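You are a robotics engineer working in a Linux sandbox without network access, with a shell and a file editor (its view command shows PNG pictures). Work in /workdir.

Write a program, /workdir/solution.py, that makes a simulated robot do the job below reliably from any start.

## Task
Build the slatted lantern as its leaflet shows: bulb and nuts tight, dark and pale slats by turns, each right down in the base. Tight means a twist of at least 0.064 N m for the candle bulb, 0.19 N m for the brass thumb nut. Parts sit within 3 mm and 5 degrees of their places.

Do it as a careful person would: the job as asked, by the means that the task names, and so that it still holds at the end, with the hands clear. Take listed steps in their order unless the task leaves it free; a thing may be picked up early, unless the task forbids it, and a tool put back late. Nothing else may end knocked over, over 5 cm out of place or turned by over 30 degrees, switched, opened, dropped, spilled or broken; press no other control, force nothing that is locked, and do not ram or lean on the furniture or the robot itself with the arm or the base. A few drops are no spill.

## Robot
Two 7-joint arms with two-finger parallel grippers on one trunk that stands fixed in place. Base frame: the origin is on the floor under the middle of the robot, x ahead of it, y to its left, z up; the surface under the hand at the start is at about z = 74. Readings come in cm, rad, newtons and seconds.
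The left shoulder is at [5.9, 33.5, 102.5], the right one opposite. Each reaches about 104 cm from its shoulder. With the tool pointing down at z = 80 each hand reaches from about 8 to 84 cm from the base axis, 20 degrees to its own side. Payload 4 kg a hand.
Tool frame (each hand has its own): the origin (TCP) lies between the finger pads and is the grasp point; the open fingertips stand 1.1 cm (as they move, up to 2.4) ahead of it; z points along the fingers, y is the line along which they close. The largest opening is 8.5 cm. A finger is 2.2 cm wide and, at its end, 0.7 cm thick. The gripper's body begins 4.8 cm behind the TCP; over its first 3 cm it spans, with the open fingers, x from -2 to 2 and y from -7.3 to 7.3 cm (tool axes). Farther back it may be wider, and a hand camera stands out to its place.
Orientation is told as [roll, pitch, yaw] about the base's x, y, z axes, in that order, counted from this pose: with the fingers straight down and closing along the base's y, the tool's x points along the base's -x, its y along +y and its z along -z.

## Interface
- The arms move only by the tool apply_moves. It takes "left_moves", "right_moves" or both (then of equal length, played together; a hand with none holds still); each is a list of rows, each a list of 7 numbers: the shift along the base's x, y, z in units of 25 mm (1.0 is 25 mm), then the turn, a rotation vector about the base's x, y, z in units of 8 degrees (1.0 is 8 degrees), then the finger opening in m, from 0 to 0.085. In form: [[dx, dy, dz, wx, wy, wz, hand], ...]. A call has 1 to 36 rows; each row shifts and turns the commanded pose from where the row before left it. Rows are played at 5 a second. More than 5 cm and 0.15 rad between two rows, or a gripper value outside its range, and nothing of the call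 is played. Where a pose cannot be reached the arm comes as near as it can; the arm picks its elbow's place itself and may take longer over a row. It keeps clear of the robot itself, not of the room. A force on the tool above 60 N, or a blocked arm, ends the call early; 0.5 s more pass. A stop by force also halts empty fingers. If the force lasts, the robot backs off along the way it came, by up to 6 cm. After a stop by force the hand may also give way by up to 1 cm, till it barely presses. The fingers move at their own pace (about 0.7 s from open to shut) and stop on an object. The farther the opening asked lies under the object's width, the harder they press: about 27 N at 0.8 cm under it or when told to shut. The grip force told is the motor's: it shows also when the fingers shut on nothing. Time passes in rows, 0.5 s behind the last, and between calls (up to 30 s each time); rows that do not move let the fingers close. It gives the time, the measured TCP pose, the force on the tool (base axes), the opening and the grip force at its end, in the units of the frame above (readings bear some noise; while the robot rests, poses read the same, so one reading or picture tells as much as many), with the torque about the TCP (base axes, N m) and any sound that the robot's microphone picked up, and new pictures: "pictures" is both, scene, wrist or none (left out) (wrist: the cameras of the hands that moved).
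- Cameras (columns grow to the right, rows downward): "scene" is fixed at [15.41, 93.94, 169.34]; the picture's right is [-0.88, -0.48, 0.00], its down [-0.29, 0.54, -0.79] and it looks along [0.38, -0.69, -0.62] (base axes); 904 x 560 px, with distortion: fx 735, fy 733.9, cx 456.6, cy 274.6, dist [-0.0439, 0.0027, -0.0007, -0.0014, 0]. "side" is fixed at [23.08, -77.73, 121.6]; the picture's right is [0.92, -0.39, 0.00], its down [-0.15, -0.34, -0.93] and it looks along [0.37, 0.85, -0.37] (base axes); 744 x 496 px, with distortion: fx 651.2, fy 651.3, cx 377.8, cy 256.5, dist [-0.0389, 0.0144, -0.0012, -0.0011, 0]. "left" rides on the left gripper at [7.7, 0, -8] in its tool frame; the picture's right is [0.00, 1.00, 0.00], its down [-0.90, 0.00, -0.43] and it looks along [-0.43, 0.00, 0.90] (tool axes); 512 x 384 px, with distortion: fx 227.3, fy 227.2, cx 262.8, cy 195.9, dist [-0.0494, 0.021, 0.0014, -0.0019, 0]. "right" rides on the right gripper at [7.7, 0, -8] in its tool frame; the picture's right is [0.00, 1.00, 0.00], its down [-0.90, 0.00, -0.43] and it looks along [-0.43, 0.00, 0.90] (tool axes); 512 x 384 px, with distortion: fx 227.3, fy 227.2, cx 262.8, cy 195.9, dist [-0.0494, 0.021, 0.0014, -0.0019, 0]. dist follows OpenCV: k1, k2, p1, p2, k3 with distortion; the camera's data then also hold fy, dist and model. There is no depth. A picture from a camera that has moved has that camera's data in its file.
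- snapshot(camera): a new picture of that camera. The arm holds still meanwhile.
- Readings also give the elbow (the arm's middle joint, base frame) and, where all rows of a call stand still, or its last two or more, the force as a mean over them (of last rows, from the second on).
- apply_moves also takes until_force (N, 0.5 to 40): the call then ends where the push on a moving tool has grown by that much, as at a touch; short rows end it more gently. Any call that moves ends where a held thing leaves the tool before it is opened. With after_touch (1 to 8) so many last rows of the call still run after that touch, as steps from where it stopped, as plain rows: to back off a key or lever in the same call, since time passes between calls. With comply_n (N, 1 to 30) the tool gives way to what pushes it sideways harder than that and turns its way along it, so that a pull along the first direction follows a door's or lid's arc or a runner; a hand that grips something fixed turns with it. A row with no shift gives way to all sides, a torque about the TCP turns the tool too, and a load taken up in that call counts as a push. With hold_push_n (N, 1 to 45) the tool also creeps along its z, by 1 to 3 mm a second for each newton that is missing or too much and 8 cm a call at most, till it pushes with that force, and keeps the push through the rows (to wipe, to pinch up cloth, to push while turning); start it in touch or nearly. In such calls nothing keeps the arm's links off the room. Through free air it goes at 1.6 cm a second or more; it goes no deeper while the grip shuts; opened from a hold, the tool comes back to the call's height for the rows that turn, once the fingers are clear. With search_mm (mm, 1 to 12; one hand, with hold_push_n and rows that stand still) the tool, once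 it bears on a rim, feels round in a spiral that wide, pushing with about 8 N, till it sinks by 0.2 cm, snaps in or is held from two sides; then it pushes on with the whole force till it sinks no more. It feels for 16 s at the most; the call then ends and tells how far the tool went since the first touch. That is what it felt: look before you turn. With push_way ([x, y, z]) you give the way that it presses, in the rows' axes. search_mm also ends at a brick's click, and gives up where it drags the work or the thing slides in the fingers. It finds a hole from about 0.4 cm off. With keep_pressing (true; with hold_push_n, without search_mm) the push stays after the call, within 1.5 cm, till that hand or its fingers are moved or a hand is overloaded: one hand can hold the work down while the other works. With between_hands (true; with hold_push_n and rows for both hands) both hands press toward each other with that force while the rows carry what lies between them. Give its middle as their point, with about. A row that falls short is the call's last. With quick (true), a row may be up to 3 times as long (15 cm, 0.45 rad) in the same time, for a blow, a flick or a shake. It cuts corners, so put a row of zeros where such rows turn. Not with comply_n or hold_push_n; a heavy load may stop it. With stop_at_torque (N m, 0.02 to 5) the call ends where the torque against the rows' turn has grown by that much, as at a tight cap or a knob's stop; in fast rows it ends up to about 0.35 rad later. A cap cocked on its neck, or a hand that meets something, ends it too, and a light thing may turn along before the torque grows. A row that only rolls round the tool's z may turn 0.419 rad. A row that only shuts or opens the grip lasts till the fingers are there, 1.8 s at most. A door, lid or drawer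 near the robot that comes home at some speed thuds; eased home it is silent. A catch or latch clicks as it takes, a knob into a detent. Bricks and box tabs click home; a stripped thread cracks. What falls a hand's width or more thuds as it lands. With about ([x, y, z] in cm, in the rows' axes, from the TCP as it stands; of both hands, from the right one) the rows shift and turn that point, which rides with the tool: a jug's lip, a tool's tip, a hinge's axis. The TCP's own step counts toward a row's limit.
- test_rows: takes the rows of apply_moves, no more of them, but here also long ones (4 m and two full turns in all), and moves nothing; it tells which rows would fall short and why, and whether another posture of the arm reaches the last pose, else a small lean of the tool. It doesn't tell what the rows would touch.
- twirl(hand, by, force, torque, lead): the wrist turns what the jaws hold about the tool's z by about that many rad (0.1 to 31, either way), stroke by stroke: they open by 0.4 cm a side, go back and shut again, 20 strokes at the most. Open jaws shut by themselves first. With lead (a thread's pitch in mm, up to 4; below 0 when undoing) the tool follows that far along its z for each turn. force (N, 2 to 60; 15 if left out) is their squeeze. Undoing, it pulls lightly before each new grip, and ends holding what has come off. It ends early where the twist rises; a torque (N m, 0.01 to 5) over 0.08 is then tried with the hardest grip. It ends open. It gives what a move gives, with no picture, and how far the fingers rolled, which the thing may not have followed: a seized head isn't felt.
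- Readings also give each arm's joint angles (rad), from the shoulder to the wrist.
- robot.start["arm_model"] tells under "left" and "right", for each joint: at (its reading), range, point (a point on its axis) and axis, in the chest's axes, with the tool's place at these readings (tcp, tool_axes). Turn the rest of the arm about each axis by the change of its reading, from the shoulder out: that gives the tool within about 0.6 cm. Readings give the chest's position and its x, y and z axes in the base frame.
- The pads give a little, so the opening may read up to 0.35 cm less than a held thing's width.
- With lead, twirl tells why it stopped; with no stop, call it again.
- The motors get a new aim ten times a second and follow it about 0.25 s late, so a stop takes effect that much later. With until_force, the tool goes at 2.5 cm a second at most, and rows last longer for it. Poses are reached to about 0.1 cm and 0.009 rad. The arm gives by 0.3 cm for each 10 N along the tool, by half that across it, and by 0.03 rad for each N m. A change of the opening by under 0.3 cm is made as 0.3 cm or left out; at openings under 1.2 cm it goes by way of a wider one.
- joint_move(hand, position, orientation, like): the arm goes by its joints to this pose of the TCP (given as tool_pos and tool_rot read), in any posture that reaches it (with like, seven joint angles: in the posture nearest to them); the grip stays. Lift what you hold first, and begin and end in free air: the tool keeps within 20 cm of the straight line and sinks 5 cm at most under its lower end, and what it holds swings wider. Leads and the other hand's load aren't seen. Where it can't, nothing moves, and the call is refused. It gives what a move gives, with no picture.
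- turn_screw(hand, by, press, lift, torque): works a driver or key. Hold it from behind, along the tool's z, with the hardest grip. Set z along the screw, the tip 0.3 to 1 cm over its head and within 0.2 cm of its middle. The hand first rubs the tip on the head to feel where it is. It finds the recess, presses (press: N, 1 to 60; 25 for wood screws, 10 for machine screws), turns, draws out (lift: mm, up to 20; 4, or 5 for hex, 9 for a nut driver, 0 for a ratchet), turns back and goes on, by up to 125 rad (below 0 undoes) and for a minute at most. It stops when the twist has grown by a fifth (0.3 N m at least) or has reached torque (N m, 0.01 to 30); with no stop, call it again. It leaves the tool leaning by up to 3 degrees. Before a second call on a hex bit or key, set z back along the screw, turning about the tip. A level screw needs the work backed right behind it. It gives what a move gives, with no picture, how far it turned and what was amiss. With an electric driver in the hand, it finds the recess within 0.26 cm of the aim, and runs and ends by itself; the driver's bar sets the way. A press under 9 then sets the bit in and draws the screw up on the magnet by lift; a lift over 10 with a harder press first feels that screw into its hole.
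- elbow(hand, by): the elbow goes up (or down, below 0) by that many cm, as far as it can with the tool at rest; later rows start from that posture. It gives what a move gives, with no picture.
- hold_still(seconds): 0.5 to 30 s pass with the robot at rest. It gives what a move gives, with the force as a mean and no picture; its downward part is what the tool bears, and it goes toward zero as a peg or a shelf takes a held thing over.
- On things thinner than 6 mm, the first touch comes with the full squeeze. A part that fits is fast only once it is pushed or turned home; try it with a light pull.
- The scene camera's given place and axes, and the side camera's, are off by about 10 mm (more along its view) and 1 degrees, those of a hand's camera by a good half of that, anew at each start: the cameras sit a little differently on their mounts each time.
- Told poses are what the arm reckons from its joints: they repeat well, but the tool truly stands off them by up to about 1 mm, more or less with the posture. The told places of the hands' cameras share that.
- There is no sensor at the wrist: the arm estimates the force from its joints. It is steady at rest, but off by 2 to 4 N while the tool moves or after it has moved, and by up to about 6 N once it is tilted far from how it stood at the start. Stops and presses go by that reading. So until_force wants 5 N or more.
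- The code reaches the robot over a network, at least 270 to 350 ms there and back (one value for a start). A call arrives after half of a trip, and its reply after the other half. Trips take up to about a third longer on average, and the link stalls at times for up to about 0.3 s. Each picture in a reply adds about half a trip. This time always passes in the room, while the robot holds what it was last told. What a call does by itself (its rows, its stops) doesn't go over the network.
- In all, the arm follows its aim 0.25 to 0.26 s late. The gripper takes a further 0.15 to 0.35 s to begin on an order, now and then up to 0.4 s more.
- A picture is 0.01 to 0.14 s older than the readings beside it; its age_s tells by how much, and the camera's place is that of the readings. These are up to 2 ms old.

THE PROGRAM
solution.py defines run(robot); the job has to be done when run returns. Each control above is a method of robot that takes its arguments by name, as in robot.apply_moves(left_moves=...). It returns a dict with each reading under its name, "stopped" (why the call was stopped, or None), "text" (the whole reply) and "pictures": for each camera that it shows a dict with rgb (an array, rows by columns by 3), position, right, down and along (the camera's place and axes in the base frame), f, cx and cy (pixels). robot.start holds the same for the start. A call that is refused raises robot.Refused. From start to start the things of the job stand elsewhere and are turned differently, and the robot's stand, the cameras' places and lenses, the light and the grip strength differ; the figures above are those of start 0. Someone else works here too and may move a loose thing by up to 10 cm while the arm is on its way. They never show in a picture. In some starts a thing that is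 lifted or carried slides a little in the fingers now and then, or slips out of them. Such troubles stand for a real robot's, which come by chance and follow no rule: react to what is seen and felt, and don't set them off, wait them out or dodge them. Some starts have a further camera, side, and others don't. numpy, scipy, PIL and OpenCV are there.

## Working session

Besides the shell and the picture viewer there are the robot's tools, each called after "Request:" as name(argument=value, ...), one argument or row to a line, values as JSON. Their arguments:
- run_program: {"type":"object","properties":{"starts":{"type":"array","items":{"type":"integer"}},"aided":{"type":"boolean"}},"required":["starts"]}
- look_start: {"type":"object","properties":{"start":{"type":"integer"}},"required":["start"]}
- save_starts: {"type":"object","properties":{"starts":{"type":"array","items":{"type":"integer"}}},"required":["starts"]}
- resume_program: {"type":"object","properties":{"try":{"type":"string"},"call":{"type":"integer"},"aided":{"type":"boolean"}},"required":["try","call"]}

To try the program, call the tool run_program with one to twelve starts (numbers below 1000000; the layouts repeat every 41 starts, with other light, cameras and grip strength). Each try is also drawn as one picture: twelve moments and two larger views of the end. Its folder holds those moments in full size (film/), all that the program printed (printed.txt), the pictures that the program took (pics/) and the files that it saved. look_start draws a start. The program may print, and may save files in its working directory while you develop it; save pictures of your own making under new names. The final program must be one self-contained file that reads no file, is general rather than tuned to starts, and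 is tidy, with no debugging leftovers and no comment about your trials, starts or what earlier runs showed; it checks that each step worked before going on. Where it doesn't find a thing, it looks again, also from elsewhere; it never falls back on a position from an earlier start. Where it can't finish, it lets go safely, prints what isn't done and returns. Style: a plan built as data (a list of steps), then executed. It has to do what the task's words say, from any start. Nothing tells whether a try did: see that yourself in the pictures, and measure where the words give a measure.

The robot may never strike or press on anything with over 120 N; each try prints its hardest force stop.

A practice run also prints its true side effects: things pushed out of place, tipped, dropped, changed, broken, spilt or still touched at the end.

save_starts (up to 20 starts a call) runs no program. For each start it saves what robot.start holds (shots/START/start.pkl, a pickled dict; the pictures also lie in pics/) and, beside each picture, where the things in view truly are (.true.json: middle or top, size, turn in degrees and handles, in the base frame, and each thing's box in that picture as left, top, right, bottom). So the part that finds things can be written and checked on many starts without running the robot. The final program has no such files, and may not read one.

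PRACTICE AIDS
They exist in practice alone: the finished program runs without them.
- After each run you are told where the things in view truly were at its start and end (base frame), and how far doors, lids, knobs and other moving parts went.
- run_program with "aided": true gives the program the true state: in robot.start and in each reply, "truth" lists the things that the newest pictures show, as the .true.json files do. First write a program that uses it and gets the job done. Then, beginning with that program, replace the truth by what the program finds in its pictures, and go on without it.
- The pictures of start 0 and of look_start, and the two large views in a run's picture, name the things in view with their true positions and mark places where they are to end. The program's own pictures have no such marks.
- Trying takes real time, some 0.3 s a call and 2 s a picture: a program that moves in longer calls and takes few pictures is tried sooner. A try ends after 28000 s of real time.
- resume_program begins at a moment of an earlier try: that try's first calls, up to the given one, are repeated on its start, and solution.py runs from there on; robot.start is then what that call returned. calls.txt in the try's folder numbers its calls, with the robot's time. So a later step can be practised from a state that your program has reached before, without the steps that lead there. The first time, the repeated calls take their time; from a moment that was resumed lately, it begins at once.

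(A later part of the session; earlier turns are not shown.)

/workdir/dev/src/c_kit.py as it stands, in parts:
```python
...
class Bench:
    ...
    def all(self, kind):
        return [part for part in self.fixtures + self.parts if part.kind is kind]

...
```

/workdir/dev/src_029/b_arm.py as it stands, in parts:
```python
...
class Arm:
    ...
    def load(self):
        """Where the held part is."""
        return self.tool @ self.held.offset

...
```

```bash
cd /workdir/dev; pgrep -af t71; cat o1.txt o2.txt; cat > t72.py <<'EOF'
import pickle,numpy as np,collections
np.set_printoptions(precision=3,suppress=True,linewidth=200)
D=pickle.load(open('r1.pkl','rb'))+pickle.load(open('r2.pkl','rb'))
print(sorted({d['run'] for d in D}))
by=collections.defaultdict(dict)
for d in D: by[d['run'],d['n']][d['g']]=d
for sel,name in ((lambda r:r!='029_start122','normal'),(lambda r:r=='029_start122','122')):
  print(name)
  for kind in ('brass collar','candle bulb','corner sleeve','top frame','thumb nut','slat'):
    for held in (True,False):
        rows=[v for (r,n),v in by.items() if sel(r) and len(v)==3 and kind in v[0]['kind'] and v[0]['held']==held and (r!='029_start122' or n<570)
              and all(x['miss'][2]<max(x['home'],0.3) and np.hypot(*x['miss'][:2])<0.6 and x['merit']>0.3 for x in v.values())]
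        if rows: print(f'  {kind:14s} held {held!s:5} n={len(rows):3d}',*[f"g{g}: xy {np.sqrt(np.mean([(v[g]['miss'][:2]**2).sum() for v in rows])):.3f} zsd {np.std([v[g]['miss'][2] for v in rows]):.3f} |" for g in (0,0.4,1.0)])
for r in sorted({d['run'] for d in D}):
    v=[d for d in D if d['run']==r and d['g']==0.4]; v0=[d for d in D if d['run']==r and d['g']==0]
    print(r,'first',v0[0]['lan'][:2],'last',v[-1]['lan'][:2],'range',np.ptp([d['lan'][:2] for d in v],0),'yaw',np.round([d['yaw'] for d in v[::10]],1))
EOF
python t72.py
```

```text
['028_start108', '028_start111', '028_start113', '028_start261', '029_start109', '029_start110', '029_start112', '029_start114', '029_start115', '029_start116', '029_start118', '029_start122']
normal
  brass collar   held True  n= 11 g0: xy 0.088 zsd 0.058 | g0.4: xy 0.075 zsd 0.055 | g1.0: xy 0.071 zsd 0.057 |
  brass collar   held False n= 11 g0: xy 0.073 zsd 0.038 | g0.4: xy 0.071 zsd 0.041 | g1.0: xy 0.071 zsd 0.041 |
  candle bulb    held True  n= 11 g0: xy 0.174 zsd 0.059 | g0.4: xy 0.175 zsd 0.056 | g1.0: xy 0.176 zsd 0.055 |
  candle bulb    held False n= 11 g0: xy 0.082 zsd 0.034 | g0.4: xy 0.083 zsd 0.031 | g1.0: xy 0.083 zsd 0.029 |
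  corner sleeve  held True  n= 44 g0: xy 0.095 zsd 0.044 | g0.4: xy 0.058 zsd 0.033 | g1.0: xy 0.060 zsd 0.032 |
  corner sleeve  held False n= 44 g0: xy 0.093 zsd 0.040 | g0.4: xy 0.059 zsd 0.039 | g1.0: xy 0.059 zsd 0.040 |
  top frame      held True  n= 11 g0: xy 0.126 zsd 0.075 | g0.4: xy 0.117 zsd 0.081 | g1.0: xy 0.115 zsd 0.076 |
  top frame      held False n= 11 g0: xy 0.077 zsd 0.033 | g0.4: xy 0.069 zsd 0.032 | g1.0: xy 0.071 zsd 0.036 |
  thumb nut      held True  n= 38 g0: xy 0.109 zsd 0.054 | g0.4: xy 0.090 zsd 0.056 | g1.0: xy 0.088 zsd 0.057 |
  thumb nut      held False n= 86 g0: xy 0.091 zsd 0.291 | g0.4: xy 0.056 zsd 0.294 | g1.0: xy 0.049 zsd 0.294 |
  slat           held True  n= 72 g0: xy 0.204 zsd 0.237 | g0.4: xy 0.203 zsd 0.240 | g1.0: xy 0.207 zsd 0.239 |
  slat           held False n= 71 g0: xy 0.094 zsd 0.095 | g0.4: xy 0.087 zsd 0.089 | g1.0: xy 0.087 zsd 0.096 |
122
  brass collar   held True  n=  1 g0: xy 0.145 zsd 0.000 | g0.4: xy 0.139 zsd 0.000 | g1.0: xy 0.102 zsd 0.000 |
  brass collar   held False n=  1 g0: xy 0.092 zsd 0.000 | g0.4: xy 0.088 zsd 0.000 | g1.0: xy 0.087 zsd 0.000 |
  candle bulb    held True  n=  1 g0: xy 0.055 zsd 0.000 | g0.4: xy 0.031 zsd 0.000 | g1.0: xy 0.037 zsd 0.000 |
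  candle bulb    held False n=  1 g0: xy 0.119 zsd 0.000 | g0.4: xy 0.080 zsd 0.000 | g1.0: xy 0.077 zsd 0.000 |
  corner sleeve  held True  n=  4 g0: xy 0.106 zsd 0.027 | g0.4: xy 0.044 zsd 0.011 | g1.0: xy 0.048 zsd 0.011 |
  corner sleeve  held False n=  4 g0: xy 0.142 zsd 0.018 | g0.4: xy 0.055 zsd 0.024 | g1.0: xy 0.059 zsd 0.023 |
  top frame      held True  n=  1 g0: xy 0.204 zsd 0.000 | g0.4: xy 0.085 zsd 0.000 | g1.0: xy 0.086 zsd 0.000 |
  top frame      held False n=  1 g0: xy 0.124 zsd 0.000 | g0.4: xy 0.086 zsd 0.000 | g1.0: xy 0.090 zsd 0.000 |
  thumb nut      held True  n=  5 g0: xy 0.247 zsd 0.084 | g0.4: xy 0.185 zsd 0.108 | g1.0: xy 0.182 zsd 0.115 |
  thumb nut      held False n=  4 g0: xy 0.145 zsd 0.307 | g0.4: xy 0.033 zsd 0.316 | g1.0: xy 0.036 zsd 0.319 |
028_start108 first [67.009  5.956] last [67.074  5.932] range [0.096 0.1  ] yaw [-0.  -0.7 -0.6 -0.3 -0.7 -0.8 -0.8 -0.9]
028_start111 first [66.989  5.882] last [66.986  5.831] range [0.146 0.143] yaw [ 0.  -1.1 -1.2 -0.5 -0.5 -0.6 -0.4 -0.2 -0.2]
028_start113 first [67.071  5.87 ] last [67.139  5.822] range [0.1  0.17] yaw [-0.1 -1.2 -1.1 -0.9 -1.1 -0.6 -0.7 -0.8]
028_start261 first [66.992  1.027] last [67.012  1.011] range [0.176 0.155] yaw [ 0.1  0.2  0.4  0.3 -0.4 -0.5 -0.8 -0.9 -0.8 -0.7]
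029_start109 first [67.093  0.958] last [67.116  0.936] range [0.2   0.124] yaw [ 0.1 -1.1 -1.  -0.6 -0.6 -0.5 -0.3 -0.5]
029_start110 first [67.135  1.013] last [67.187  1.019] range [0.109 0.108] yaw [ 0.1  0.5  0.4  0.4 -0.4 -0.8 -0.8 -0.9]
029_start112 first [66.888 -3.955] last [66.885 -3.975] range [0.124 0.139] yaw [ 0.  -1.1 -1.  -0.8 -0.9 -0.9 -0.7 -0.6]
029_start114 first [66.973  1.042] last [66.966  1.037] range [0.138 0.142] yaw [ 0.  -0.1  0.4 -0.2 -0.7 -0.7 -0.7 -0.7]
029_start115 first [66.894 -9.055] last [66.921 -9.044] range [0.156 0.185] yaw [-0.1 -0.2 -1.1 -1.2 -1.1 -0.6 -1.1 -0.4 -0.8 -0.9]
029_start116 first [67.002  0.952] last [67.039  0.902] range [0.246 0.148] yaw [ 0.  -1.4 -1.1 -0.3 -1.  -0.7 -0.8 -0.6]
029_start118 first [67.022  1.028] last [67.049  0.98 ] range [0.104 0.163] yaw [ 0.1 -0.8 -0.8 -0.1 -0.5 -0.7 -0.8 -0.9]
029_start122 first [67.098  0.969] last [66.859  1.029] range [0.437 0.225] yaw [ 0.1 -1.3 -1.3 -0.6 -0.5 -0.4 -0.5 -0.6 -0.6]
```

```bash
cd /workdir/dev; ls; ls src; grep -n "GAIN\|BASE_SLACK" src/*.py; cat mk.sh; ls /workdir
```

```text
ba.py
cache
cam.py
d4_left.npy
d4_right.npy
dbg.py
e1.py
e2.py
e3.py
e4.py
e5.py
e6.py
e7.py
e8.py
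e9.py
ed1.py
ed2.py
ed3.py
ed4.py
ed5.py
ed6.py
ends.py
exp_common.py
inject.py
lg
lib0.py
lines.py
mk.sh
mont.py
mv.sh
o1.txt
o2.txt
o3.txt
o4.txt
off.py
r1.pkl
r2.pkl
rs.py
sk.py
sq.py
src
src_016
src_020
src_021
src_021a
src_021b
src_022
src_022pre
src_023
src_028
src_029
src_pre_wrap
st.py
stub.py
sub.py
t1.py
t10.py
t11.py
t12.py
t13.py
t14.py
t15.py
t16.py
t17.py
t18.py
t19.py
t2.py
t20.py
t21.py
t22.py
t23.py
t24.py
t25.py
t26.py
t27.py
t28.py
t29.py
t3.py
t30.py
t31.py
t32.py
t33.py
t34.py
t35.py
t36.py
t37.py
t4.py
t40.py
t41.py
t42.py
t43.py
t44.py
t45.py
t5.py
t50.py
t51.py
t52.py
t53.py
t54.py
t55.py
t56.py
t57.py
t58.py
t59.py
t6.py
t60.py
t61.py
t62.py
t63.py
t64.py
t65.py
t66.py
t67.py
t68.py
t69.py
t7.py
t70.py
t71.py
t72.py
t8.py
t9.py
top.py
truthbench.py
twist.py
vt.py
wrapl.py
x_a.py
x_b.py
x_col.py
x_data.py
x_nut.py
x_stop.py
a_geom.py
b_arm.py
c_kit.py
d_plan.py
e_view.py
f_find.py
g_cell.py
h_steps.py
i_run.py
src/g_cell.py:13:BASE_SLACK = (0.5, 0.5, 0.03, 0.002, 0.002, 0.02)
src/g_cell.py:14:GAIN = 0.4
src/g_cell.py:135:        body = refit(Body(BASE, bench.lantern, views, bench.things(*bench.all(BASE)), BASE_SLACK), grid(1, 1, 0, 0.1))
src/g_cell.py:138:            trust = min(body.seen * (GAIN + length(shift)), 1)
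#!/bin/bash
# mk.sh files... : src + files -> solution.py
cd /workdir/dev; cat src/[a-z]_*.py "$@" > ../solution.py
dev
pics
runs
shots
solution.py
start0
v
```

```bash
cd /workdir/dev; diff -ru src_029 src
```

```text
diff -ru src_029/c_kit.py src/c_kit.py
--- src_029/c_kit.py	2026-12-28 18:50:42.337294121 +0000
+++ src/c_kit.py	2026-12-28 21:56:18.324296014 +0000
@@ -175,6 +175,16 @@
         """Whether a part is on or in the lantern."""
         return np.abs(carry(inverse(self.lantern), part.middle())[:2]).max() < 7.5
 
+    def shift_mat(self, shift, swing):
+        """Takes the mat as shifted with all that is on it, and the lantern as swung between its cleats as well."""
+        slide = pose(shift)
+        twist = slide @ turned(np.eye(4), swing * Z, self.lantern[:3, 3])
+        self.mat, self.stands = self.mat.at(slide), [solid.at(slide) for solid in self.stands]
+        self.lantern = twist @ self.lantern
+        for part in self.fixtures + self.parts:
+            move = twist if part.kind is BASE or part in self.fitted(*KIT) else slide
+            part.place, part.seat = move @ part.place, None if part.seat is None else move @ part.seat
+
     def ceiling(self):
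         """The height above which the way is free."""
         return self.floor + 20.0
diff -ru src_029/g_cell.py src/g_cell.py
--- src_029/g_cell.py	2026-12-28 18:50:42.337245051 +0000
+++ src/g_cell.py	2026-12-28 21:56:18.324717564 +0000
@@ -10,6 +10,8 @@
             ((56, 24, 109), -25, (-8, 0))]
 OUTLOOK_SHIFTS = [(0, 0, 0), (-5, 4, -1), (-3, -5, 1)]
 VIEW_SLACK = (0.12, 0.12, 0.12, 0.004, 0.004, 0.004)
+BASE_SLACK = (0.5, 0.5, 0.03, 0.002, 0.002, 0.02)
+GAIN = 0.4
 SEATED_SLACK = (0.08, 0.08, 0.03, 0.002, 0.002, 0.008)
 RESTING_SLACK = (0.15, 0.15, 0.03, 0.01, 0.01, 0.01)
 HELD_SLACK = (0.1, 0.1, 0.12, 0.02, 0.05, 0.02)
@@ -111,6 +113,8 @@
                 rig.append(self.look(arm))
         if self.bench is None:
             self.learn_cameras(rigs)
+        else:
+            self.follow_base(rigs[0] + rigs[1])
         take_stock(self.bench, rigs[0] + rigs[1], hints)
 
     def learn_cameras(self, rigs):
@@ -125,14 +129,25 @@
         for arm, rig in zip(self.arms, rigs):
             arm.lens_error = inverse(rig[0].told) @ rig[0].place
 
+    def follow_base(self, views):
+        """Keeps track of the base, which has play between its cleats and may get pushed along with the mat."""
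+        bench = self.bench
+        body = refit(Body(BASE, bench.lantern, views, bench.things(*bench.all(BASE)), BASE_SLACK), grid(1, 1, 0, 0.1))
+        if body.agreement > 0.55:
+            shift = (body.place - bench.lantern)[:3, 3] * (1, 1, 0)
+            trust = min(body.seen * (GAIN + length(shift)), 1)
+            bench.shift_mat(trust * shift, trust * wrap(heading(body.place) - heading(bench.lantern)))
+
     def sight(self, part, arms, slack, pivot, shifts, swings=((0, 0, 0),)):
         """Measures where a part is against the things that stand firm, and tells how well it was seen."""
         bench, views = self.bench, [self.look(arm) for arm in arms]
         body = refit(Body(part.kind, part.place, views, bench.things(part), slack, pivot), shifts, swings)
+        part.place = body.place
+        if len(views) > 1:
+            self.follow_base(views)
         marks = [mark for mark in bench.fixtures + bench.fitted(COLLAR, SLEEVE, FRAME)
                  if mark is not part and len(views) > 1
                  and (mark.kind is not RACK or length(mark.middle() - part.middle()) < 20)]
-        part.place = body.place
         bodies = [Body(mark.kind, mark.seat, views, bench.things(mark), FIXED if mark.kind is BASE else SEATED_SLACK)
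                   for mark in marks]
         if bodies:
diff -ru src_029/h_steps.py src/h_steps.py
--- src_029/h_steps.py	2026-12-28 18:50:42.337261141 +0000
+++ src/h_steps.py	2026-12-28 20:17:47.269411230 +0000
@@ -7,7 +7,7 @@
 SQUEEZE = 0.9                               # how far under a part's width the fingers are sent
 NUT_TWIST, BULB_TWIST = 0.23, 0.1           # N m; a margin above what counts as tight
 NUT_PITCH, NUT_SQUEEZE = 0.08, 26.0         # with this squeeze the pads slip on a nut before its thread is harmed
-THREAD_PULL = 6.0                           # N; a nut that hangs back harder than this is on its thread
+THREAD_TRIAL, THREAD_PULL = 20 * DEG, 6.0   # turned so far, a nut on its thread hangs back with so many N
 # Where a part that catches is tried, in turn.
 ASIDES = 0.12 * np.array([0 * X, 0 * X, Y, -Y, X, -X, 2 * X, -2 * X, 2 * Y, -2 * Y])
 RIMS = dict.fromkeys(SLATS, (1.5, 15.5))    # at these heights above its seat a slat enters a slot
@@ -84,23 +84,30 @@
     arm.held = None
 
 
-def is_on_thread(arm):
-    """Tells by a short lift whether the hand holds a nut that has caught its thread; such a nut is set back."""
-    if arm.held.part.kind is not NUT:
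+def is_on_thread(cell, arm):
+    """Whether the hand holds a nut that takes a rod's thread: turned on a little, it withstands a light pull."""
+    foot = arm.load()[:3, 3]
+    off_rod = np.linalg.norm(CORNERS - carry(inverse(cell.bench.lantern), foot)[:2], axis=1).min()
+    if arm.held.part.kind is not NUT or off_rod > 0.8:
         return False
     start = arm.aim = arm.tool.copy()
-    arm.follow([shifted(start, 0.8 * Z)], rest=2)
-    caught = arm.force[2] < -THREAD_PULL
-    if caught:
-        arm.follow(line(arm.aim, start, 0.3))
-    return caught
+    arm.follow([turned(start, -THREAD_TRIAL * Z, foot)])
+    for _ in range(12):
+        arm.follow([shifted(arm.aim, 0.3 * Z)])
+        if arm.force[2] < -THREAD_PULL:
+            arm.follow([shifted(arm.aim, -0.6 * Z)])
+            return True
+        if arm.tool[2, 3] > start[2, 3] + 0.5:
+            break
+    arm.follow([turned(arm.aim, THREAD_TRIAL * Z, foot)])
+    return False
 
 
 def pick(cell, transfer):
     arm, part = transfer.arm, transfer.held.part
     close_in(cell, arm, transfer.held, transfer.pick, transfer.opening)
     take_hold(arm, transfer.held)
-    if cell.bench.surrounds(part) and is_on_thread(arm):
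+    if is_on_thread(cell, arm):
         let_go(arm)
         part.seat = part.place
         raise Trouble("the nut is on its thread already")
@@ -234,7 +241,7 @@
     """Lines the held part up and lowers it till it is home; where it catches, it is lifted and tried again."""
     for trial, aside in enumerate(ASIDES):
         line_up(cell, arm, seat, aside)
-        if sink(cell, arm, seat, math.inf if trial else seat.gate - 0.8) or is_on_thread(arm):
+        if sink(cell, arm, seat, math.inf if trial else seat.gate - 0.8) or is_on_thread(cell, arm):
             return
         height = (arm.load() - seat.goal(cell.bench))[2, 3]
         arm.go(line(arm.tool, shifted(arm.tool, max(seat.gate - height, 0.3) * Z)))
```

```bash
cd /workdir/dev; cat src/g_cell.py
```

```text
# ----------------------------------------------------------------------------------------------
# The robot at its bench: getting about with two arms, and looking
# ----------------------------------------------------------------------------------------------

# The left hand's outlooks over the table: position, yaw, and lean ahead and outward in degrees.
OUTLOOKS = [((56, 44, 109), 0, (0, -20)), ((66, 30, 107), 75, (15, -12)), ((63, 38, 108), 150, (20, 0)),
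            ((63, 15, 108), 180, (25, 0)), ((66, 6, 107), 100, (20, -25)), ((60, 2, 108), 30, (12, -10)),
            ((56, 24, 109), -25, (-8, 0))]
OUTLOOK_SHIFTS = [(0, 0, 0), (-5, 4, -1), (-3, -5, 1)]
VIEW_SLACK = (0.12, 0.12, 0.12, 0.004, 0.004, 0.004)
BASE_SLACK = (0.5, 0.5, 0.03, 0.002, 0.002, 0.02)
GAIN = 0.4
SEATED_SLACK = (0.08, 0.08, 0.03, 0.002, 0.002, 0.008)
RESTING_SLACK = (0.15, 0.15, 0.03, 0.01, 0.01, 0.01)
HELD_SLACK = (0.1, 0.1, 0.12, 0.02, 0.05, 0.02)
SLIDES, SWINGS = grid(1.2, 0, 1.5, 0.1), grid(0, 20 * DEG, 0, 2.5 * DEG)


class Cell:
    """Both arms, and what they know about the bench."""

    def __init__(self, robot):
        self.robot, self.bench, self.surveys = robot, None, 0
        self.arms = Arm(robot, "left"), Arm(robot, "right")
        self.dim_spots = []                     # where a close look did not show a part

    def other(self, arm):
        return self.arms[arm is self.arms[0]]

    def carrier(self):
        return next((arm for arm in self.arms if arm.held), None)

    # Getting about

    def way(self, arm, goal):
        return route(arm, goal, self.bench, self.other(arm))

    def move(self, arm, goal):
        path = self.way(arm, goal)
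        if path is None:
            raise Trouble(f"there is no free way for the {arm.side} hand")
        arm.go(path)

    def park(self, arm):
        goal = pose((45, arm.sign * 44, 103), facing(arm.sign * 30 * DEG, 0))
        if length(goal[:3, 3] - arm.tool[:3, 3]) > 1:
            self.move(arm, goal)

    def travel(self, arm, poses):
        """Takes a hand to the last of some poses; the other arm makes way for all of them."""
        other = self.other(arm)
        apart = (arm.sign * (poses[-1] - other.tool)[1, 3] > -8
                 and room_between(arm, poses[::3] + poses[-1:], other, other.tool) > 2)
        path = apart and self.way(arm, poses[-1])
        if path:
            arm.go(path)
        else:
            self.park(other)
            self.move(arm, poses[-1])

    def watch(self, worker, tools, held):
        """Sends the idle hand's camera to where it sees the work."""
        arm = self.other(worker)
        arm.grip = WIDEST
        lookout = best_lookout(arm, self.bench, worker, tools, held)
        if lookout is not None and lookout is not arm.tool:
            arm.go(self.way(arm, lookout), exact=False)

    def lift(self, arm, straight=2.0):
        """Raises a hand, with what it holds, to where the way is free."""
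        arm.go(column(arm, arm.tool, straight, rise_needed(arm.tool, self.bench.ceiling(), arm.held))[1:], exact=False)

    def move_both(self, paths):
        rows = [arm.rows(path) for arm, path in zip(self.arms, paths)]
        count = max(map(len, rows))
        rows = [own + arm.rows([], count - len(own)) for arm, own in zip(self.arms, rows)]
        for first in range(0, count, 36):
            reply = self.robot.apply_moves(left_moves=rows[0][first:first + 36], right_moves=rows[1][first:first + 36])
            for arm in self.arms:
                arm.read(reply)
                arm.aim = arm.tool.copy()
            if reply["stopped"]:
                raise Trouble(f"the arms stopped: {reply['stopped']}")

    # Looking

    def look(self, arm):
        picture = self.robot.snapshot(camera=arm.side)["pictures"][arm.side]
        view = View(picture, arm.lens_error, arm.solids()[:FINGER_SOLIDS] + self.other(arm).solids())
        view.white = arm.white
        return view

    def survey(self, hints=()):
        """Sweeps both empty hands over the table and finds the loose parts; hints are parts that may be there."""
        shift, rigs = OUTLOOK_SHIFTS[self.surveys % len(OUTLOOK_SHIFTS)], ([], [])
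        self.surveys += 1
        for arm in self.arms:
            arm.unwind()
        for outlooks in zip(OUTLOOKS, OUTLOOKS[::-1]):
            goals = []
            for arm, (position, yaw, (ahead, outward)) in zip(self.arms, outlooks):
                axes = turn(DEG * np.cross((ahead, arm.sign * outward, 0), Z)) @ facing(arm.sign * yaw * DEG, 0)
                goals.append(arm.within_reach(pose(np.multiply(position, (1, arm.sign, 1)) + shift, axes)))
                arm.grip = WIDEST
            if self.bench and not rigs[0]:
                for arm, goal in zip(self.arms, goals):
                    self.travel(arm, [goal])
            else:
                self.move_both([arm.sweep(arm.tool, goal) or [] for arm, goal in zip(self.arms, goals)])
            for arm, rig in zip(self.arms, rigs):
                rig.append(self.look(arm))
        if self.bench is None:
            self.learn_cameras(rigs)
        else:
            self.follow_base(rigs[0] + rigs[1])
        take_stock(self.bench, rigs[0] + rigs[1], hints)

    def learn_cameras(self, rigs):
        for arm, rig in zip(self.arms, rigs):
            error = calibrate(rig)
            for view in rig:
                view.place = view.told @ error
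            arm.white = mat_colour(rig, Bench.floor)
            for view in rig:
                view.white = arm.white
        self.bench = map_bench(rigs)
        for arm, rig in zip(self.arms, rigs):
            arm.lens_error = inverse(rig[0].told) @ rig[0].place

    def follow_base(self, views):
        """Keeps track of the base, which has play between its cleats and may get pushed along with the mat."""
        bench = self.bench
        body = refit(Body(BASE, bench.lantern, views, bench.things(*bench.all(BASE)), BASE_SLACK), grid(1, 1, 0, 0.1))
        if body.agreement > 0.55:
            shift = (body.place - bench.lantern)[:3, 3] * (1, 1, 0)
            trust = min(body.seen * (GAIN + length(shift)), 1)
            bench.shift_mat(trust * shift, trust * wrap(heading(body.place) - heading(bench.lantern)))

    def sight(self, part, arms, slack, pivot, shifts, swings=((0, 0, 0),)):
        """Measures where a part is against the things that stand firm, and tells how well it was seen."""
        bench, views = self.bench, [self.look(arm) for arm in arms]
        body = refit(Body(part.kind, part.place, views, bench.things(part), slack, pivot), shifts, swings)
        part.place = body.place
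        if len(views) > 1:
            self.follow_base(views)
        marks = [mark for mark in bench.fixtures + bench.fitted(COLLAR, SLEEVE, FRAME)
                 if mark is not part and len(views) > 1
                 and (mark.kind is not RACK or length(mark.middle() - part.middle()) < 20)]
        bodies = [Body(mark.kind, mark.seat, views, bench.things(mark), FIXED if mark.kind is BASE else SEATED_SLACK)
                  for mark in marks]
        if bodies:
            fit([body, *bodies], [([view], VIEW_SLACK) for view in views])
        for thing, fitted in zip([part, *marks], [body, *bodies]):
            thing.place = fitted.place
        return body

    def sight_resting(self, arm, part):
        """Measures where a loose part lies. One that does not show has gone, unless a survey finds it there again."""
        thought, spot = part.place, part.middle()
        body = self.sight(part, [arm], RESTING_SLACK, None, grid(1.5, 1.5, 0, 0.15),
                          grid(0, 0, 18 * DEG * (tilt(thought) > 0.5), 6 * DEG))
        if body.seen > 0.3 and not body.is_there():
            part.place = thought
            if all(length(spot - other) > 0.6 for other in self.dim_spots):
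                self.dim_spots.append(spot)
                raise Trouble(f"the {part.kind.name} is not where it was")

    def sight_held(self, arm, both=True):
        """Measures how a part sits in the hand, and tells how far its foot was from where it was thought."""
        part = arm.held.part
        thought = part.place = arm.load()
        swings = SWINGS * (2.5 if arm.held.interim and not both else 1)
        self.sight(part, self.arms if both else [arm], HELD_SLACK, arm.tool, SLIDES, swings)
        if part.kind in SLATS:                  # the pads keep a slat from spinning
            part.place = pose(part.place[:3, 3], turn_between(thought[:3, 2], part.place[:3, 2]) @ thought[:3, :3])
        arm.held.offset = inverse(arm.tool) @ part.place
        return length(part.place[:3, 3] - thought[:3, 3])
```

```bash
cd /workdir/dev; cat src/h_steps.py
```

```text
# ----------------------------------------------------------------------------------------------
# Taking, placing and tightening
# ----------------------------------------------------------------------------------------------

SQUEEZE = 0.9                               # how far under a part's width the fingers are sent
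NUT_TWIST, BULB_TWIST = 0.23, 0.1           # N m; a margin above what counts as tight
NUT_PITCH, NUT_SQUEEZE = 0.08, 26.0         # with this squeeze the pads slip on a nut before its thread is harmed
THREAD_TRIAL, THREAD_PULL = 20 * DEG, 6.0   # turned so far, a nut on its thread hangs back with so many N
# Where a part that catches is tried, in turn.
ASIDES = 0.12 * np.array([0 * X, 0 * X, Y, -Y, X, -X, 2 * X, -2 * X, 2 * Y, -2 * Y])
RIMS = dict.fromkeys(SLATS, (1.5, 15.5))    # at these heights above its seat a slat enters a slot
BULB_TRAVEL, NUT_TRAVEL = 0.9, 0.46         # from the thread's start to tight


@dataclass
class Seat:
    """Where a kind of part is to rest."""
    kind: Kind
    place: np.ndarray                       # in the lantern's frame
    gate: float                             # the height above it at which the part is lined up
    home: float = 0.9                       # the height above it from which the part settles by itself
    search: float = 0.0                     # how widely a part that has caught may feel for its way, in mm
    lean: float = 5 * DEG                   # how far askew it may be pushed on or let go
    guide: Kind = None                      # what it goes into, where that has some play

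    def goal(self, bench):
        place = bench.lantern @ self.place
        guide = min(bench.all(self.guide), key=lambda part: length(part.middle() - place[:3, 3]), default=None)
        if guide is None:
            return place
        mouth = np.array([*place[:2, 3], guide.middle()[2]])
        shift = (carry(guide.place @ inverse(guide.seat), mouth) - mouth) * (1, 1, 0)
        if guide.kind is FRAME:
            return turned(place, np.cross(Z, shift) / FRAME_TOP, carry(place, 1.5 * Z))
        return shifted(place, shift)

    def occupant(self, bench):
        foot = self.goal(bench)[:3, 3]
        return next((part for part in bench.all(self.kind)
                     if length(part.place[:3, 3] - foot) < 1.2 and tilt(part.place) < 15 * DEG), None)


def come_down(arm, path, level):
    """Follows a column from the hand's height down to a level."""
    arm.go([p for p in path[::-1] if level - 0.01 < p[2, 3] < arm.tool[2, 3] + 0.5])


def reach_in(arm, tool, name):
    """The last few centimetres of an open hand's way, ready to stop at a touch."""
    if arm.nudge(tool, 1.0, until_force=12):
        raise Trouble(f"the {arm.side} hand met something at the {name}")
    if np.abs(arm.tool[:3, 3] - tool[:3, 3]).max() > 0.1:
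        arm.nudge(tool)


def close_in(cell, arm, held, tool, opening):
    """Brings the open hand down round a loose part, and keeps an eye on the part on the way."""
    part, rise = held.part, rise_needed(tool, cell.bench.ceiling())
    near = tool[2, 3] + rise_needed(tool, carry(part.place, part.kind.skin())[:, 2].max() + 0.8)
    arm.grip = opening
    cell.travel(arm, column(arm, tool, 2.0, rise))
    for _ in range(2 if arm.tool[2, 3] > near + 6 else 1):
        cell.sight_resting(arm, part)
        tool = twin(part.kind, part.place, tool @ held.offset) @ inverse(held.offset)
        come_down(arm, column(arm, tool, 2.0, rise), near)
    reach_in(arm, tool, part.kind.name)


def take_hold(arm, held):
    """Shuts the fingers on a part."""
    part = held.part
    arm.set_grip(held.width - SQUEEZE)
    if not arm.grips_something(held.width):
        raise Trouble(f"the {arm.side} hand did not get hold of the {part.kind.name}")
    offset = inverse(arm.tool) @ twin(part.kind, part.place, arm.tool @ held.offset)
    arm.held = replace(held, offset=pose((offset[0, 3], held.offset[1, 3], offset[2, 3]), held.offset[:3, :3]))


def let_go(arm):
    if arm.held or arm.squeeze > 3:
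        arm.set_grip(arm.opening + RELEASE_PLAY)
    arm.held = None


def is_on_thread(cell, arm):
    """Whether the hand holds a nut that takes a rod's thread: turned on a little, it withstands a light pull."""
    foot = arm.load()[:3, 3]
    off_rod = np.linalg.norm(CORNERS - carry(inverse(cell.bench.lantern), foot)[:2], axis=1).min()
    if arm.held.part.kind is not NUT or off_rod > 0.8:
        return False
    start = arm.aim = arm.tool.copy()
    arm.follow([turned(start, -THREAD_TRIAL * Z, foot)])
    for _ in range(12):
        arm.follow([shifted(arm.aim, 0.3 * Z)])
        if arm.force[2] < -THREAD_PULL:
            arm.follow([shifted(arm.aim, -0.6 * Z)])
            return True
        if arm.tool[2, 3] > start[2, 3] + 0.5:
            break
    arm.follow([turned(arm.aim, THREAD_TRIAL * Z, foot)])
    return False


def pick(cell, transfer):
    arm, part = transfer.arm, transfer.held.part
    close_in(cell, arm, transfer.held, transfer.pick, transfer.opening)
    take_hold(arm, transfer.held)
    if is_on_thread(cell, arm):
        let_go(arm)
        part.seat = part.place
        raise Trouble("the nut is on its thread already")
    cell.lift(arm, draw_out(cell.bench, part))


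def hand_over(cell, choice, interim):
    """Passes the held part to the other hand, which takes it with one of some grips; tells whether there was a way."""
    giver = cell.carrier()
    taker, part = cell.other(giver), giver.held.part
    for _ in range(3):
        meeting = best_handover(giver, taker, cell.bench, choice)
        if meeting is None:
            return False
        given, taken, held = meeting
        cell.travel(giver, [given])
        if cell.sight_held(giver, both=False) < 0.7:
            break
    taker.grip, leaving = held.width + RELEASE_PLAY, taker
    cell.move(taker, taken @ pose(-APPROACH * Z))
    try:
        for distance in 4.0, 2.5:
            cell.sight_held(giver)
            taken = twin(part.kind, part.place, taken @ held.offset) @ inverse(held.offset)
            taker.go([taken @ pose(-distance * Z)])
        reach_in(taker, taken, part.kind.name)
        take_hold(taker, replace(held, interim=interim))
        leaving = giver
    finally:
        let_go(leaving)
        leaving.go([leaving.tool @ pose(-APPROACH * Z)])
    cell.park(giver)
    return True


def regrip(cell, seat):
    """Gets the held part a step nearer to a grip with which it can go into its seat."""
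    part, taker = cell.carrier().held.part, cell.other(cell.carrier())
    final = placing_grips(taker, cell.bench, part, seat.goal(cell.bench), seat.gate)
    if part.kind is NUT or not (hand_over(cell, final, False)
                                or hand_over(cell, grips(part.kind, (90, -90, 180)), True)):
        put_away(cell)
        raise Trouble(f"the {part.kind.name} could not be put in its place as it was held")


def steer(arm, goal):
    """Brings the held part's foot over a pose, and its axes onto it, by the arm's readings."""
    kind = arm.held.part.kind
    least = max(0.35 * DEG, 0.06 / np.ptp(kind.skin(), axis=0).max())
    for count in range(5):
        place = arm.load()
        swing = turn_vector(twin(kind, goal, place)[:3, :3] @ place[:3, :3].T)
        swing *= (np.abs(swing) > least) & (count < 2)
        if not swing.any() and (np.abs(goal[:3, 3] - place[:3, 3]) < (0.06, 0.06, 0.2)).all():
            return
        why = arm.nudge(pose(goal[:3, 3], turn(swing) @ place[:3, :3]) @ inverse(arm.held.offset))
        if why:
            raise Trouble(f"the {arm.side} arm stopped: {why}")


def lower(arm, goal, force):
    """Lowers the held part toward a pose till it bears, gently at first and wherever it may catch."""
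    way, rims = goal[:3, 2] if tilt(goal) < 3 * DEG else Z, RIMS.get(arm.held.part.kind, ())
    height, steps = arm.load()[2, 3] - goal[2, 3], [0.0]
    while steps[-1] < height + 0.3:
        pace = 0.1 if any(-0.6 < height - steps[-1] - rim < 0.6 for rim in rims) else 0.25 if steps[-1] < 1.2 else 0.55
        steps.append(min(steps[-1] + pace, height + 0.3))
    arm.follow([shifted(arm.aim, -step * way) for step in steps], until_force=force)
    if not arm.grips_something(arm.held.width):
        raise Trouble(f"the {arm.held.part.kind.name} slipped out of the {arm.side} hand")


def above(goal, height):
    return shifted(goal, height * (goal[:3, 2] if tilt(goal) < 3 * DEG else Z))


def bring_over(cell, seat):
    """Carries the held part to the gate above its seat, and tells in which hand."""
    bench = cell.bench
    for _ in range(7):
        arm = cell.carrier()
        held, goal, tool = arm.held, seat.goal(bench), None
        if not held.interim:
            _, tool = best_column(arm, bench, held, goal, seat.gate, held.width + RELEASE_PLAY, leeway=0.13)
        if tool is None:
            regrip(cell, seat)
            continue
        held.offset = inverse(tool) @ twin(seat.kind, tool @ held.offset, goal)
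        path = column(arm, tool, seat.gate, rise_needed(tool, bench.ceiling(), held))
        cell.travel(arm, path)
        if cell.sight_held(arm, both=False) < 0.6:
            low = [p for p in path if p[2, 3] - tool[2, 3] < seat.gate + 0.01]
            cell.watch(arm, low, held)
            come_down(arm, path, low[-1][2, 3])
            return arm
    raise Trouble(f"the {seat.kind.name} does not sit still in the hand")


def line_up(cell, arm, seat, aside):
    """Steers the held part by sight to the gate above its seat, or a little aside from that."""
    for _ in range(3):
        cell.sight_held(arm)
        goal = above(seat.goal(cell.bench), seat.gate) @ pose(aside)
        miss = length(goal[:2, 3] - arm.load()[:2, 3])
        if angle_between(arm.load()[:3, 2], goal[:3, 2]) > 9 * DEG:
            raise Trouble(f"the {seat.kind.name} has turned in the fingers")
        steer(arm, goal)
        if miss < 0.3:
            break


def sink(cell, arm, seat, bound):
    """Lowers the lined-up part and tells whether it got home. Where it catches under a height, it feels for its way."""
    for force in 8, 11, 11, 11:
        lower(arm, seat.goal(cell.bench), force)
        cell.sight_held(arm)
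        goal = seat.goal(cell.bench)
        *miss, short = (arm.load() - goal)[:3, 3]
        if length((*miss, 2 * min(short, 0))) > 0.8 or angle_between(arm.load()[:3, 2], goal[:3, 2]) > seat.lean:
            break
        if short < seat.home:
            return True
        if not seat.search or short > bound:
            break
        arm.follow([], rest=2, hold_push_n=10, search_mm=seat.search, push_way=[0, 0, -1])
        arm.aim, bound = arm.tool.copy(), short - 0.4
    return False


def insert(cell, arm, seat):
    """Lines the held part up and lowers it till it is home; where it catches, it is lifted and tried again."""
    for trial, aside in enumerate(ASIDES):
        line_up(cell, arm, seat, aside)
        if sink(cell, arm, seat, math.inf if trial else seat.gate - 0.8) or is_on_thread(cell, arm):
            return
        height = (arm.load() - seat.goal(cell.bench))[2, 3]
        arm.go(line(arm.tool, shifted(arm.tool, max(seat.gate - height, 0.3) * Z)))
    raise Trouble(f"the {seat.kind.name} does not go into its place")


def withdraw(cell, arm):
    let_go(arm)
    cell.lift(arm)


def settled(part, goal):
    """Tells whether a part rests at a pose, and if so takes it as fitted there."""
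    goal = twin(part.kind, goal, part.place)
    miss = length(part.middle() - carry(goal, part.kind.height / 2 * Z))
    near = miss < 0.28 and gap_between(goal, part.place)[1] < 4.5 * DEG
    part.seat = goal if near else None
    return near


def confirm(cell, part, goal, felt=False):
    """Looks whether a part rests at a pose. Of one that was felt tight on its thread only the height is in doubt."""
    part.place, part.seat = twin(part.kind, goal, part.place), None
    body = cell.sight(part, cell.arms, (0.15, 0.15, 0.3, 0.02, 0.02, 0.02), None, grid(0, 0, 2.0, 0.1))
    if felt:
        part.place = shifted(goal, body.is_there() * (part.place - goal)[2, 3] * Z)
    if not ((felt or body.is_there()) and settled(part, goal)):
        raise Trouble(f"the {part.kind.name} is not seen in its place")


def free_spots(bench, part):
    """The roomiest spots on the mat on each side of the base, and those along its near edge."""
    spots = grid(9, 26, 0, 1.0) + (*bench.lantern[:2, 3], bench.floor + 1) - 4 * X
    room = openness(bench, spots, part) - 0.1 * spots[:, 0]
    zones = [(side * (spots[:, 1] - bench.lantern[1, 3]) > 0) & (spots[:, 0] < spots[:, 0].min() + depth)
             for side, depth in product((-1, 1), (math.inf, 0.5))]
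    best = {np.argmax(np.where(zone, room, -np.inf)) for zone in zones}
    return [spots[k] * (1, 1, 0) for k in sorted(best, key=lambda k: -room[k])]


def stopovers(bench, part, makeshifts=()):
    """Seats at which a part may be set down to be taken anew: the upright ones first, and last some makeshift poses."""
    kind, spots = part.kind, free_spots(bench, part)
    if kind is BULB:
        places = [(holder.place @ pose(0.3 * Z), HOLDER) for holder in bench.all(HOLDER)]
    elif kind in SLATS:
        places = [(rack.place @ slot, RACK) for rack in bench.all(RACK) for slot in RACK_SLOTS]
    else:
        places = []
    for place in [next(resting_poses(kind, bench.floor, [lean])) for lean in kind.rests] + list(makeshifts):
        yaws = (0,) if abs(place[2, 2]) > 0.999 else range(0, 360, 45)
        places += [(pose(spot, turn(yaw * DEG * Z)) @ place, None) for spot, yaw in product(spots, yaws)]
    others = [other for other in bench.parts if other is not part]
    return [Seat(kind, inverse(bench.lantern) @ place, 4.0 if guide else 1.5, lean=25 * DEG, guide=guide)
            for place, guide in places if not collides(Part(kind, place), others)]


def set_down(cell, seat):
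    arm = bring_over(cell, seat)
    insert(cell, arm, seat)
    withdraw(cell, arm)


def put_away(cell, _=None):
    """Sets down what a hand holds; failing all else, just as it sits in the fingers."""
    arm, bench = cell.carrier(), cell.bench
    if arm:
        held, upright_tool = arm.held, pose(axes=DOWN)
        held.interim = False
        as_held = shifted(upright_tool, (bench.floor + 0.6 - lowest(upright_tool, held)) * Z) @ held.offset
        for stop in stopovers(bench, held.part, [as_held]):
            if best_column(arm, bench, held, stop.goal(bench), stop.gate, held.width + RELEASE_PLAY)[1] is not None:
                return set_down(cell, stop)
        raise Trouble(f"there is no place to set the {held.part.kind.name} down")


def fetch(cell, seat):
    """Takes up a loose part for a seat; one that has gone astray comes first."""
    bench, goal = cell.bench, seat.goal(cell.bench)
    for _ in range(6):
        parts = bench.loose(seat.kind)
        if not parts:
            raise Trouble(f"no {seat.kind.name} is in sight")
        astray = [part for part in parts
                  if bench.surrounds(part) or tilt(part.place) > 10 * DEG and part.kind is not NUT]
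        for group in [[part] for part in astray] + [parts] * (len(parts) > len(astray)):
            transfer = best_transfer(cell.arms, bench, group, goal, seat.gate, grips(seat.kind))
            if transfer is None and seat.kind is not NUT:
                handicaps = {arm: 0 if placing_grips(cell.other(arm), bench, group[0], goal, seat.gate) else 1
                             for arm in cell.arms}
                transfer = best_pick(handicaps, bench, group[0])
            if transfer:
                return pick(cell, transfer)
        if not (seat.kind is NUT and restage(cell, parts[0])):
            shove(cell, parts[0])
    raise Trouble(f"no {seat.kind.name} can be taken to its place")


def restage(cell, part):
    """Sets a part down upright, or else as it can best be righted from; tells whether there was a way."""
    bench, choice, stops = cell.bench, makeshift_grips(part.kind), stopovers(cell.bench, part)
    costs = np.array([[cost + best_column(arm, bench, Hold(part, inverse(grip), width), stop.goal(bench), stop.gate,
                                          width + RELEASE_PLAY)[0]
                       for arm, (cost, grip, width) in product(cell.arms, choice)] for stop in stops])
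    onward = np.array([0.0 if tilt(stop.place) < 10 * DEG else math.inf for stop in stops])
    for _ in range(3):
        onward = np.minimum(onward, (costs + (costs + onward[:, None]).min(0)).min(1) + 10)
    for stop in [stops[k] for k in np.argsort(onward + costs.min(1)) if onward[k] < math.inf]:
        transfer = best_transfer(cell.arms, bench, [part], stop.goal(bench), stop.gate, choice)
        if transfer:
            pick(cell, transfer)
            set_down(cell, stop)
            return True
    return False


def shove(cell, part):
    """Pushes a part that no grip gets at into the open, and looks where it came to lie."""
    poke = best_shove(cell.arms, cell.bench, part)
    if poke is None:
        raise Trouble(f"the {part.kind.name} cannot be taken as it lies")
    arm, arm.grip, path = poke
    way_down = column(arm, path[0], 1.0, rise_needed(path[0], cell.bench.ceiling()))
    cell.travel(arm, path[::6] + way_down)
    come_down(arm, way_down, cell.bench.floor + 7)
    reach_in(arm, path[0], part.kind.name)
    arm.follow(path[1:], until_force=9)
    arm.go([shifted(arm.tool, -0.5 * unit((path[-1] - path[0])[:3, 3]))])
    cell.lift(arm, 1.0)
    cell.survey()


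def mount(cell, seat):
    """Puts a part into its seat. The bulb stays in the hand, to be screwed in."""
    if not cell.carrier():
        part = seat.occupant(cell.bench)
        if part and (part.seat is not None or settled(part, seat.goal(cell.bench))):
            return
        fetch(cell, seat)
    arm = bring_over(cell, seat)
    part = arm.held.part
    insert(cell, arm, seat)
    if seat.kind is not BULB:
        withdraw(cell, arm)
        confirm(cell, part, seat.goal(cell.bench))


def screw_bulb(cell, seat):
    """Twirls the bulb down till it bears the twist a second time without turning on."""
    bench, hold = cell.bench, BULB.holds[0]
    if not bench.all(BULB):
        raise Trouble("the bulb is not in sight")
    arm, bulb = cell.carrier(), bench.all(BULB)[0]
    held = Hold(bulb, inverse(grip_pose(BULB, hold, 0)), hold[2])
    if (arm is None or angle_between(arm.tool[:3, 2], -Z) > 3 * DEG
            or length(arm.tool[:2, 3] - bench.lantern[:2, 3]) > 0.25):
        if arm:
            withdraw(cell, arm)
        options = [(*best_column(arm, bench, held, seat.goal(bench), 2.0, hold[2] + 1.8), arm) for arm in cell.arms]
        _, tool, arm = min(options, key=lambda option: option[0])
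        if tool is None:
            raise Trouble("the bulb is out of reach")
        close_in(cell, arm, held, tool, hold[2] + 1.8)
    arm.held, firm = None, False
    for _ in range(5):
        arm.read(cell.robot.twirl(hand=arm.side, by=24, force=15, torque=BULB_TWIST, lead=2.8))
        firm = "torque asked for" in arm.reply["text"] and arm.reply["fingers rolled"] < 1.0
        if firm:
            break
    arm.aim, arm.grip = arm.tool.copy(), arm.opening
    withdraw(cell, arm)
    confirm(cell, bulb, above(seat.goal(bench), -BULB_TRAVEL), firm)
    if not firm:
        raise Trouble("the bulb does not get tight")
    print(f"The bulb bears {BULB_TWIST:.2f} N m.")


def screw_nut(cell, seat):
    """Runs a nut down stroke by stroke till the pads ride over its corners, and then measures its twist."""
    bench, width = cell.bench, NUT.holds[0][2]
    nut, goal = seat.occupant(bench), above(seat.goal(bench), -NUT_TRAVEL)
    if nut is None:
        mount(cell, seat)
        nut = seat.occupant(bench)
    seen, nut.place = nut.place, above(goal, 0.2)
    arm, stroke = best_stroke(cell.arms, bench, nut)
    nut.place = seen
    if arm is None:
        raise Trouble("the nut is out of reach")
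    arm.grip = width + RELEASE_PLAY
    path = column(arm, stroke[0], 2.0, rise_needed(stroke[0], bench.ceiling()))
    cell.travel(arm, path + stroke[::2] + path[-1:])
    come_down(arm, path, stroke[0][2, 3] + 2.0)
    reach_in(arm, stroke[0], NUT.name)
    stroke = [shifted(p, arm.aim[:3, 3] - stroke[0][:3, 3] - NUT_PITCH * k / 24 * Z) for k, p in enumerate(stroke)]
    span, bite = (len(stroke) - 1) / 24, SQUEEZE
    free_turns = (seen[2, 3] - goal[2, 3] - 0.15) / NUT_PITCH

    def turn_back():
        at = np.argmin([gap_between(p, arm.tool)[1] for p in stroke])
        arm.grip = width + RELEASE_PLAY
        arm.follow([arm.aim] + stroke[at::-1], quick=True)

    for turns in np.arange(span, 13, span):
        arm.grip, widths = width - bite, []
        for leg in [stroke] if turns < free_turns else [stroke[:-2], stroke[-2:-1], stroke[-1:]]:
            why = arm.follow(leg, quick=True)
            widths.append(arm.opening)
            if why:
                break
        if not arm.grips_something(width):
            raise Trouble("the nut is not between the fingers")
        bite = np.clip(bite * math.sqrt(NUT_SQUEEZE / max(arm.squeeze, 1)), 0.5, 1.3)
        turn_back()
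        if why or np.ptp(widths) > 0.06:
            twist = twist_borne(arm, nut, stroke, width - bite)
            if twist > NUT_TWIST:
                withdraw(cell, arm)
                confirm(cell, nut, goal, felt=True)
                print(f"The nut bears {twist:.2f} N m.")
                return
            turn_back()
    raise Trouble("the nut does not get tight")


def twist_borne(arm, nut, stroke, grip):
    """Turns a nut on in small steps and lets go after each; the drop in the felt twist is what the nut bore."""
    def twist():
        return (arm.torque + np.cross((arm.tool[:3, 3] - nut.middle()) / 100, arm.force))[2]

    for tool in [p for a, b in zip(stroke[:3], stroke[1:]) for p in line(a, b, 1, 8 * DEG)]:
        arm.grip = grip
        arm.follow([arm.aim, tool])
        borne = twist()
        arm.set_grip(NUT.holds[0][2] + RELEASE_PLAY)
        borne -= twist()
        if borne > NUT_TWIST:
            break
    return borne
```

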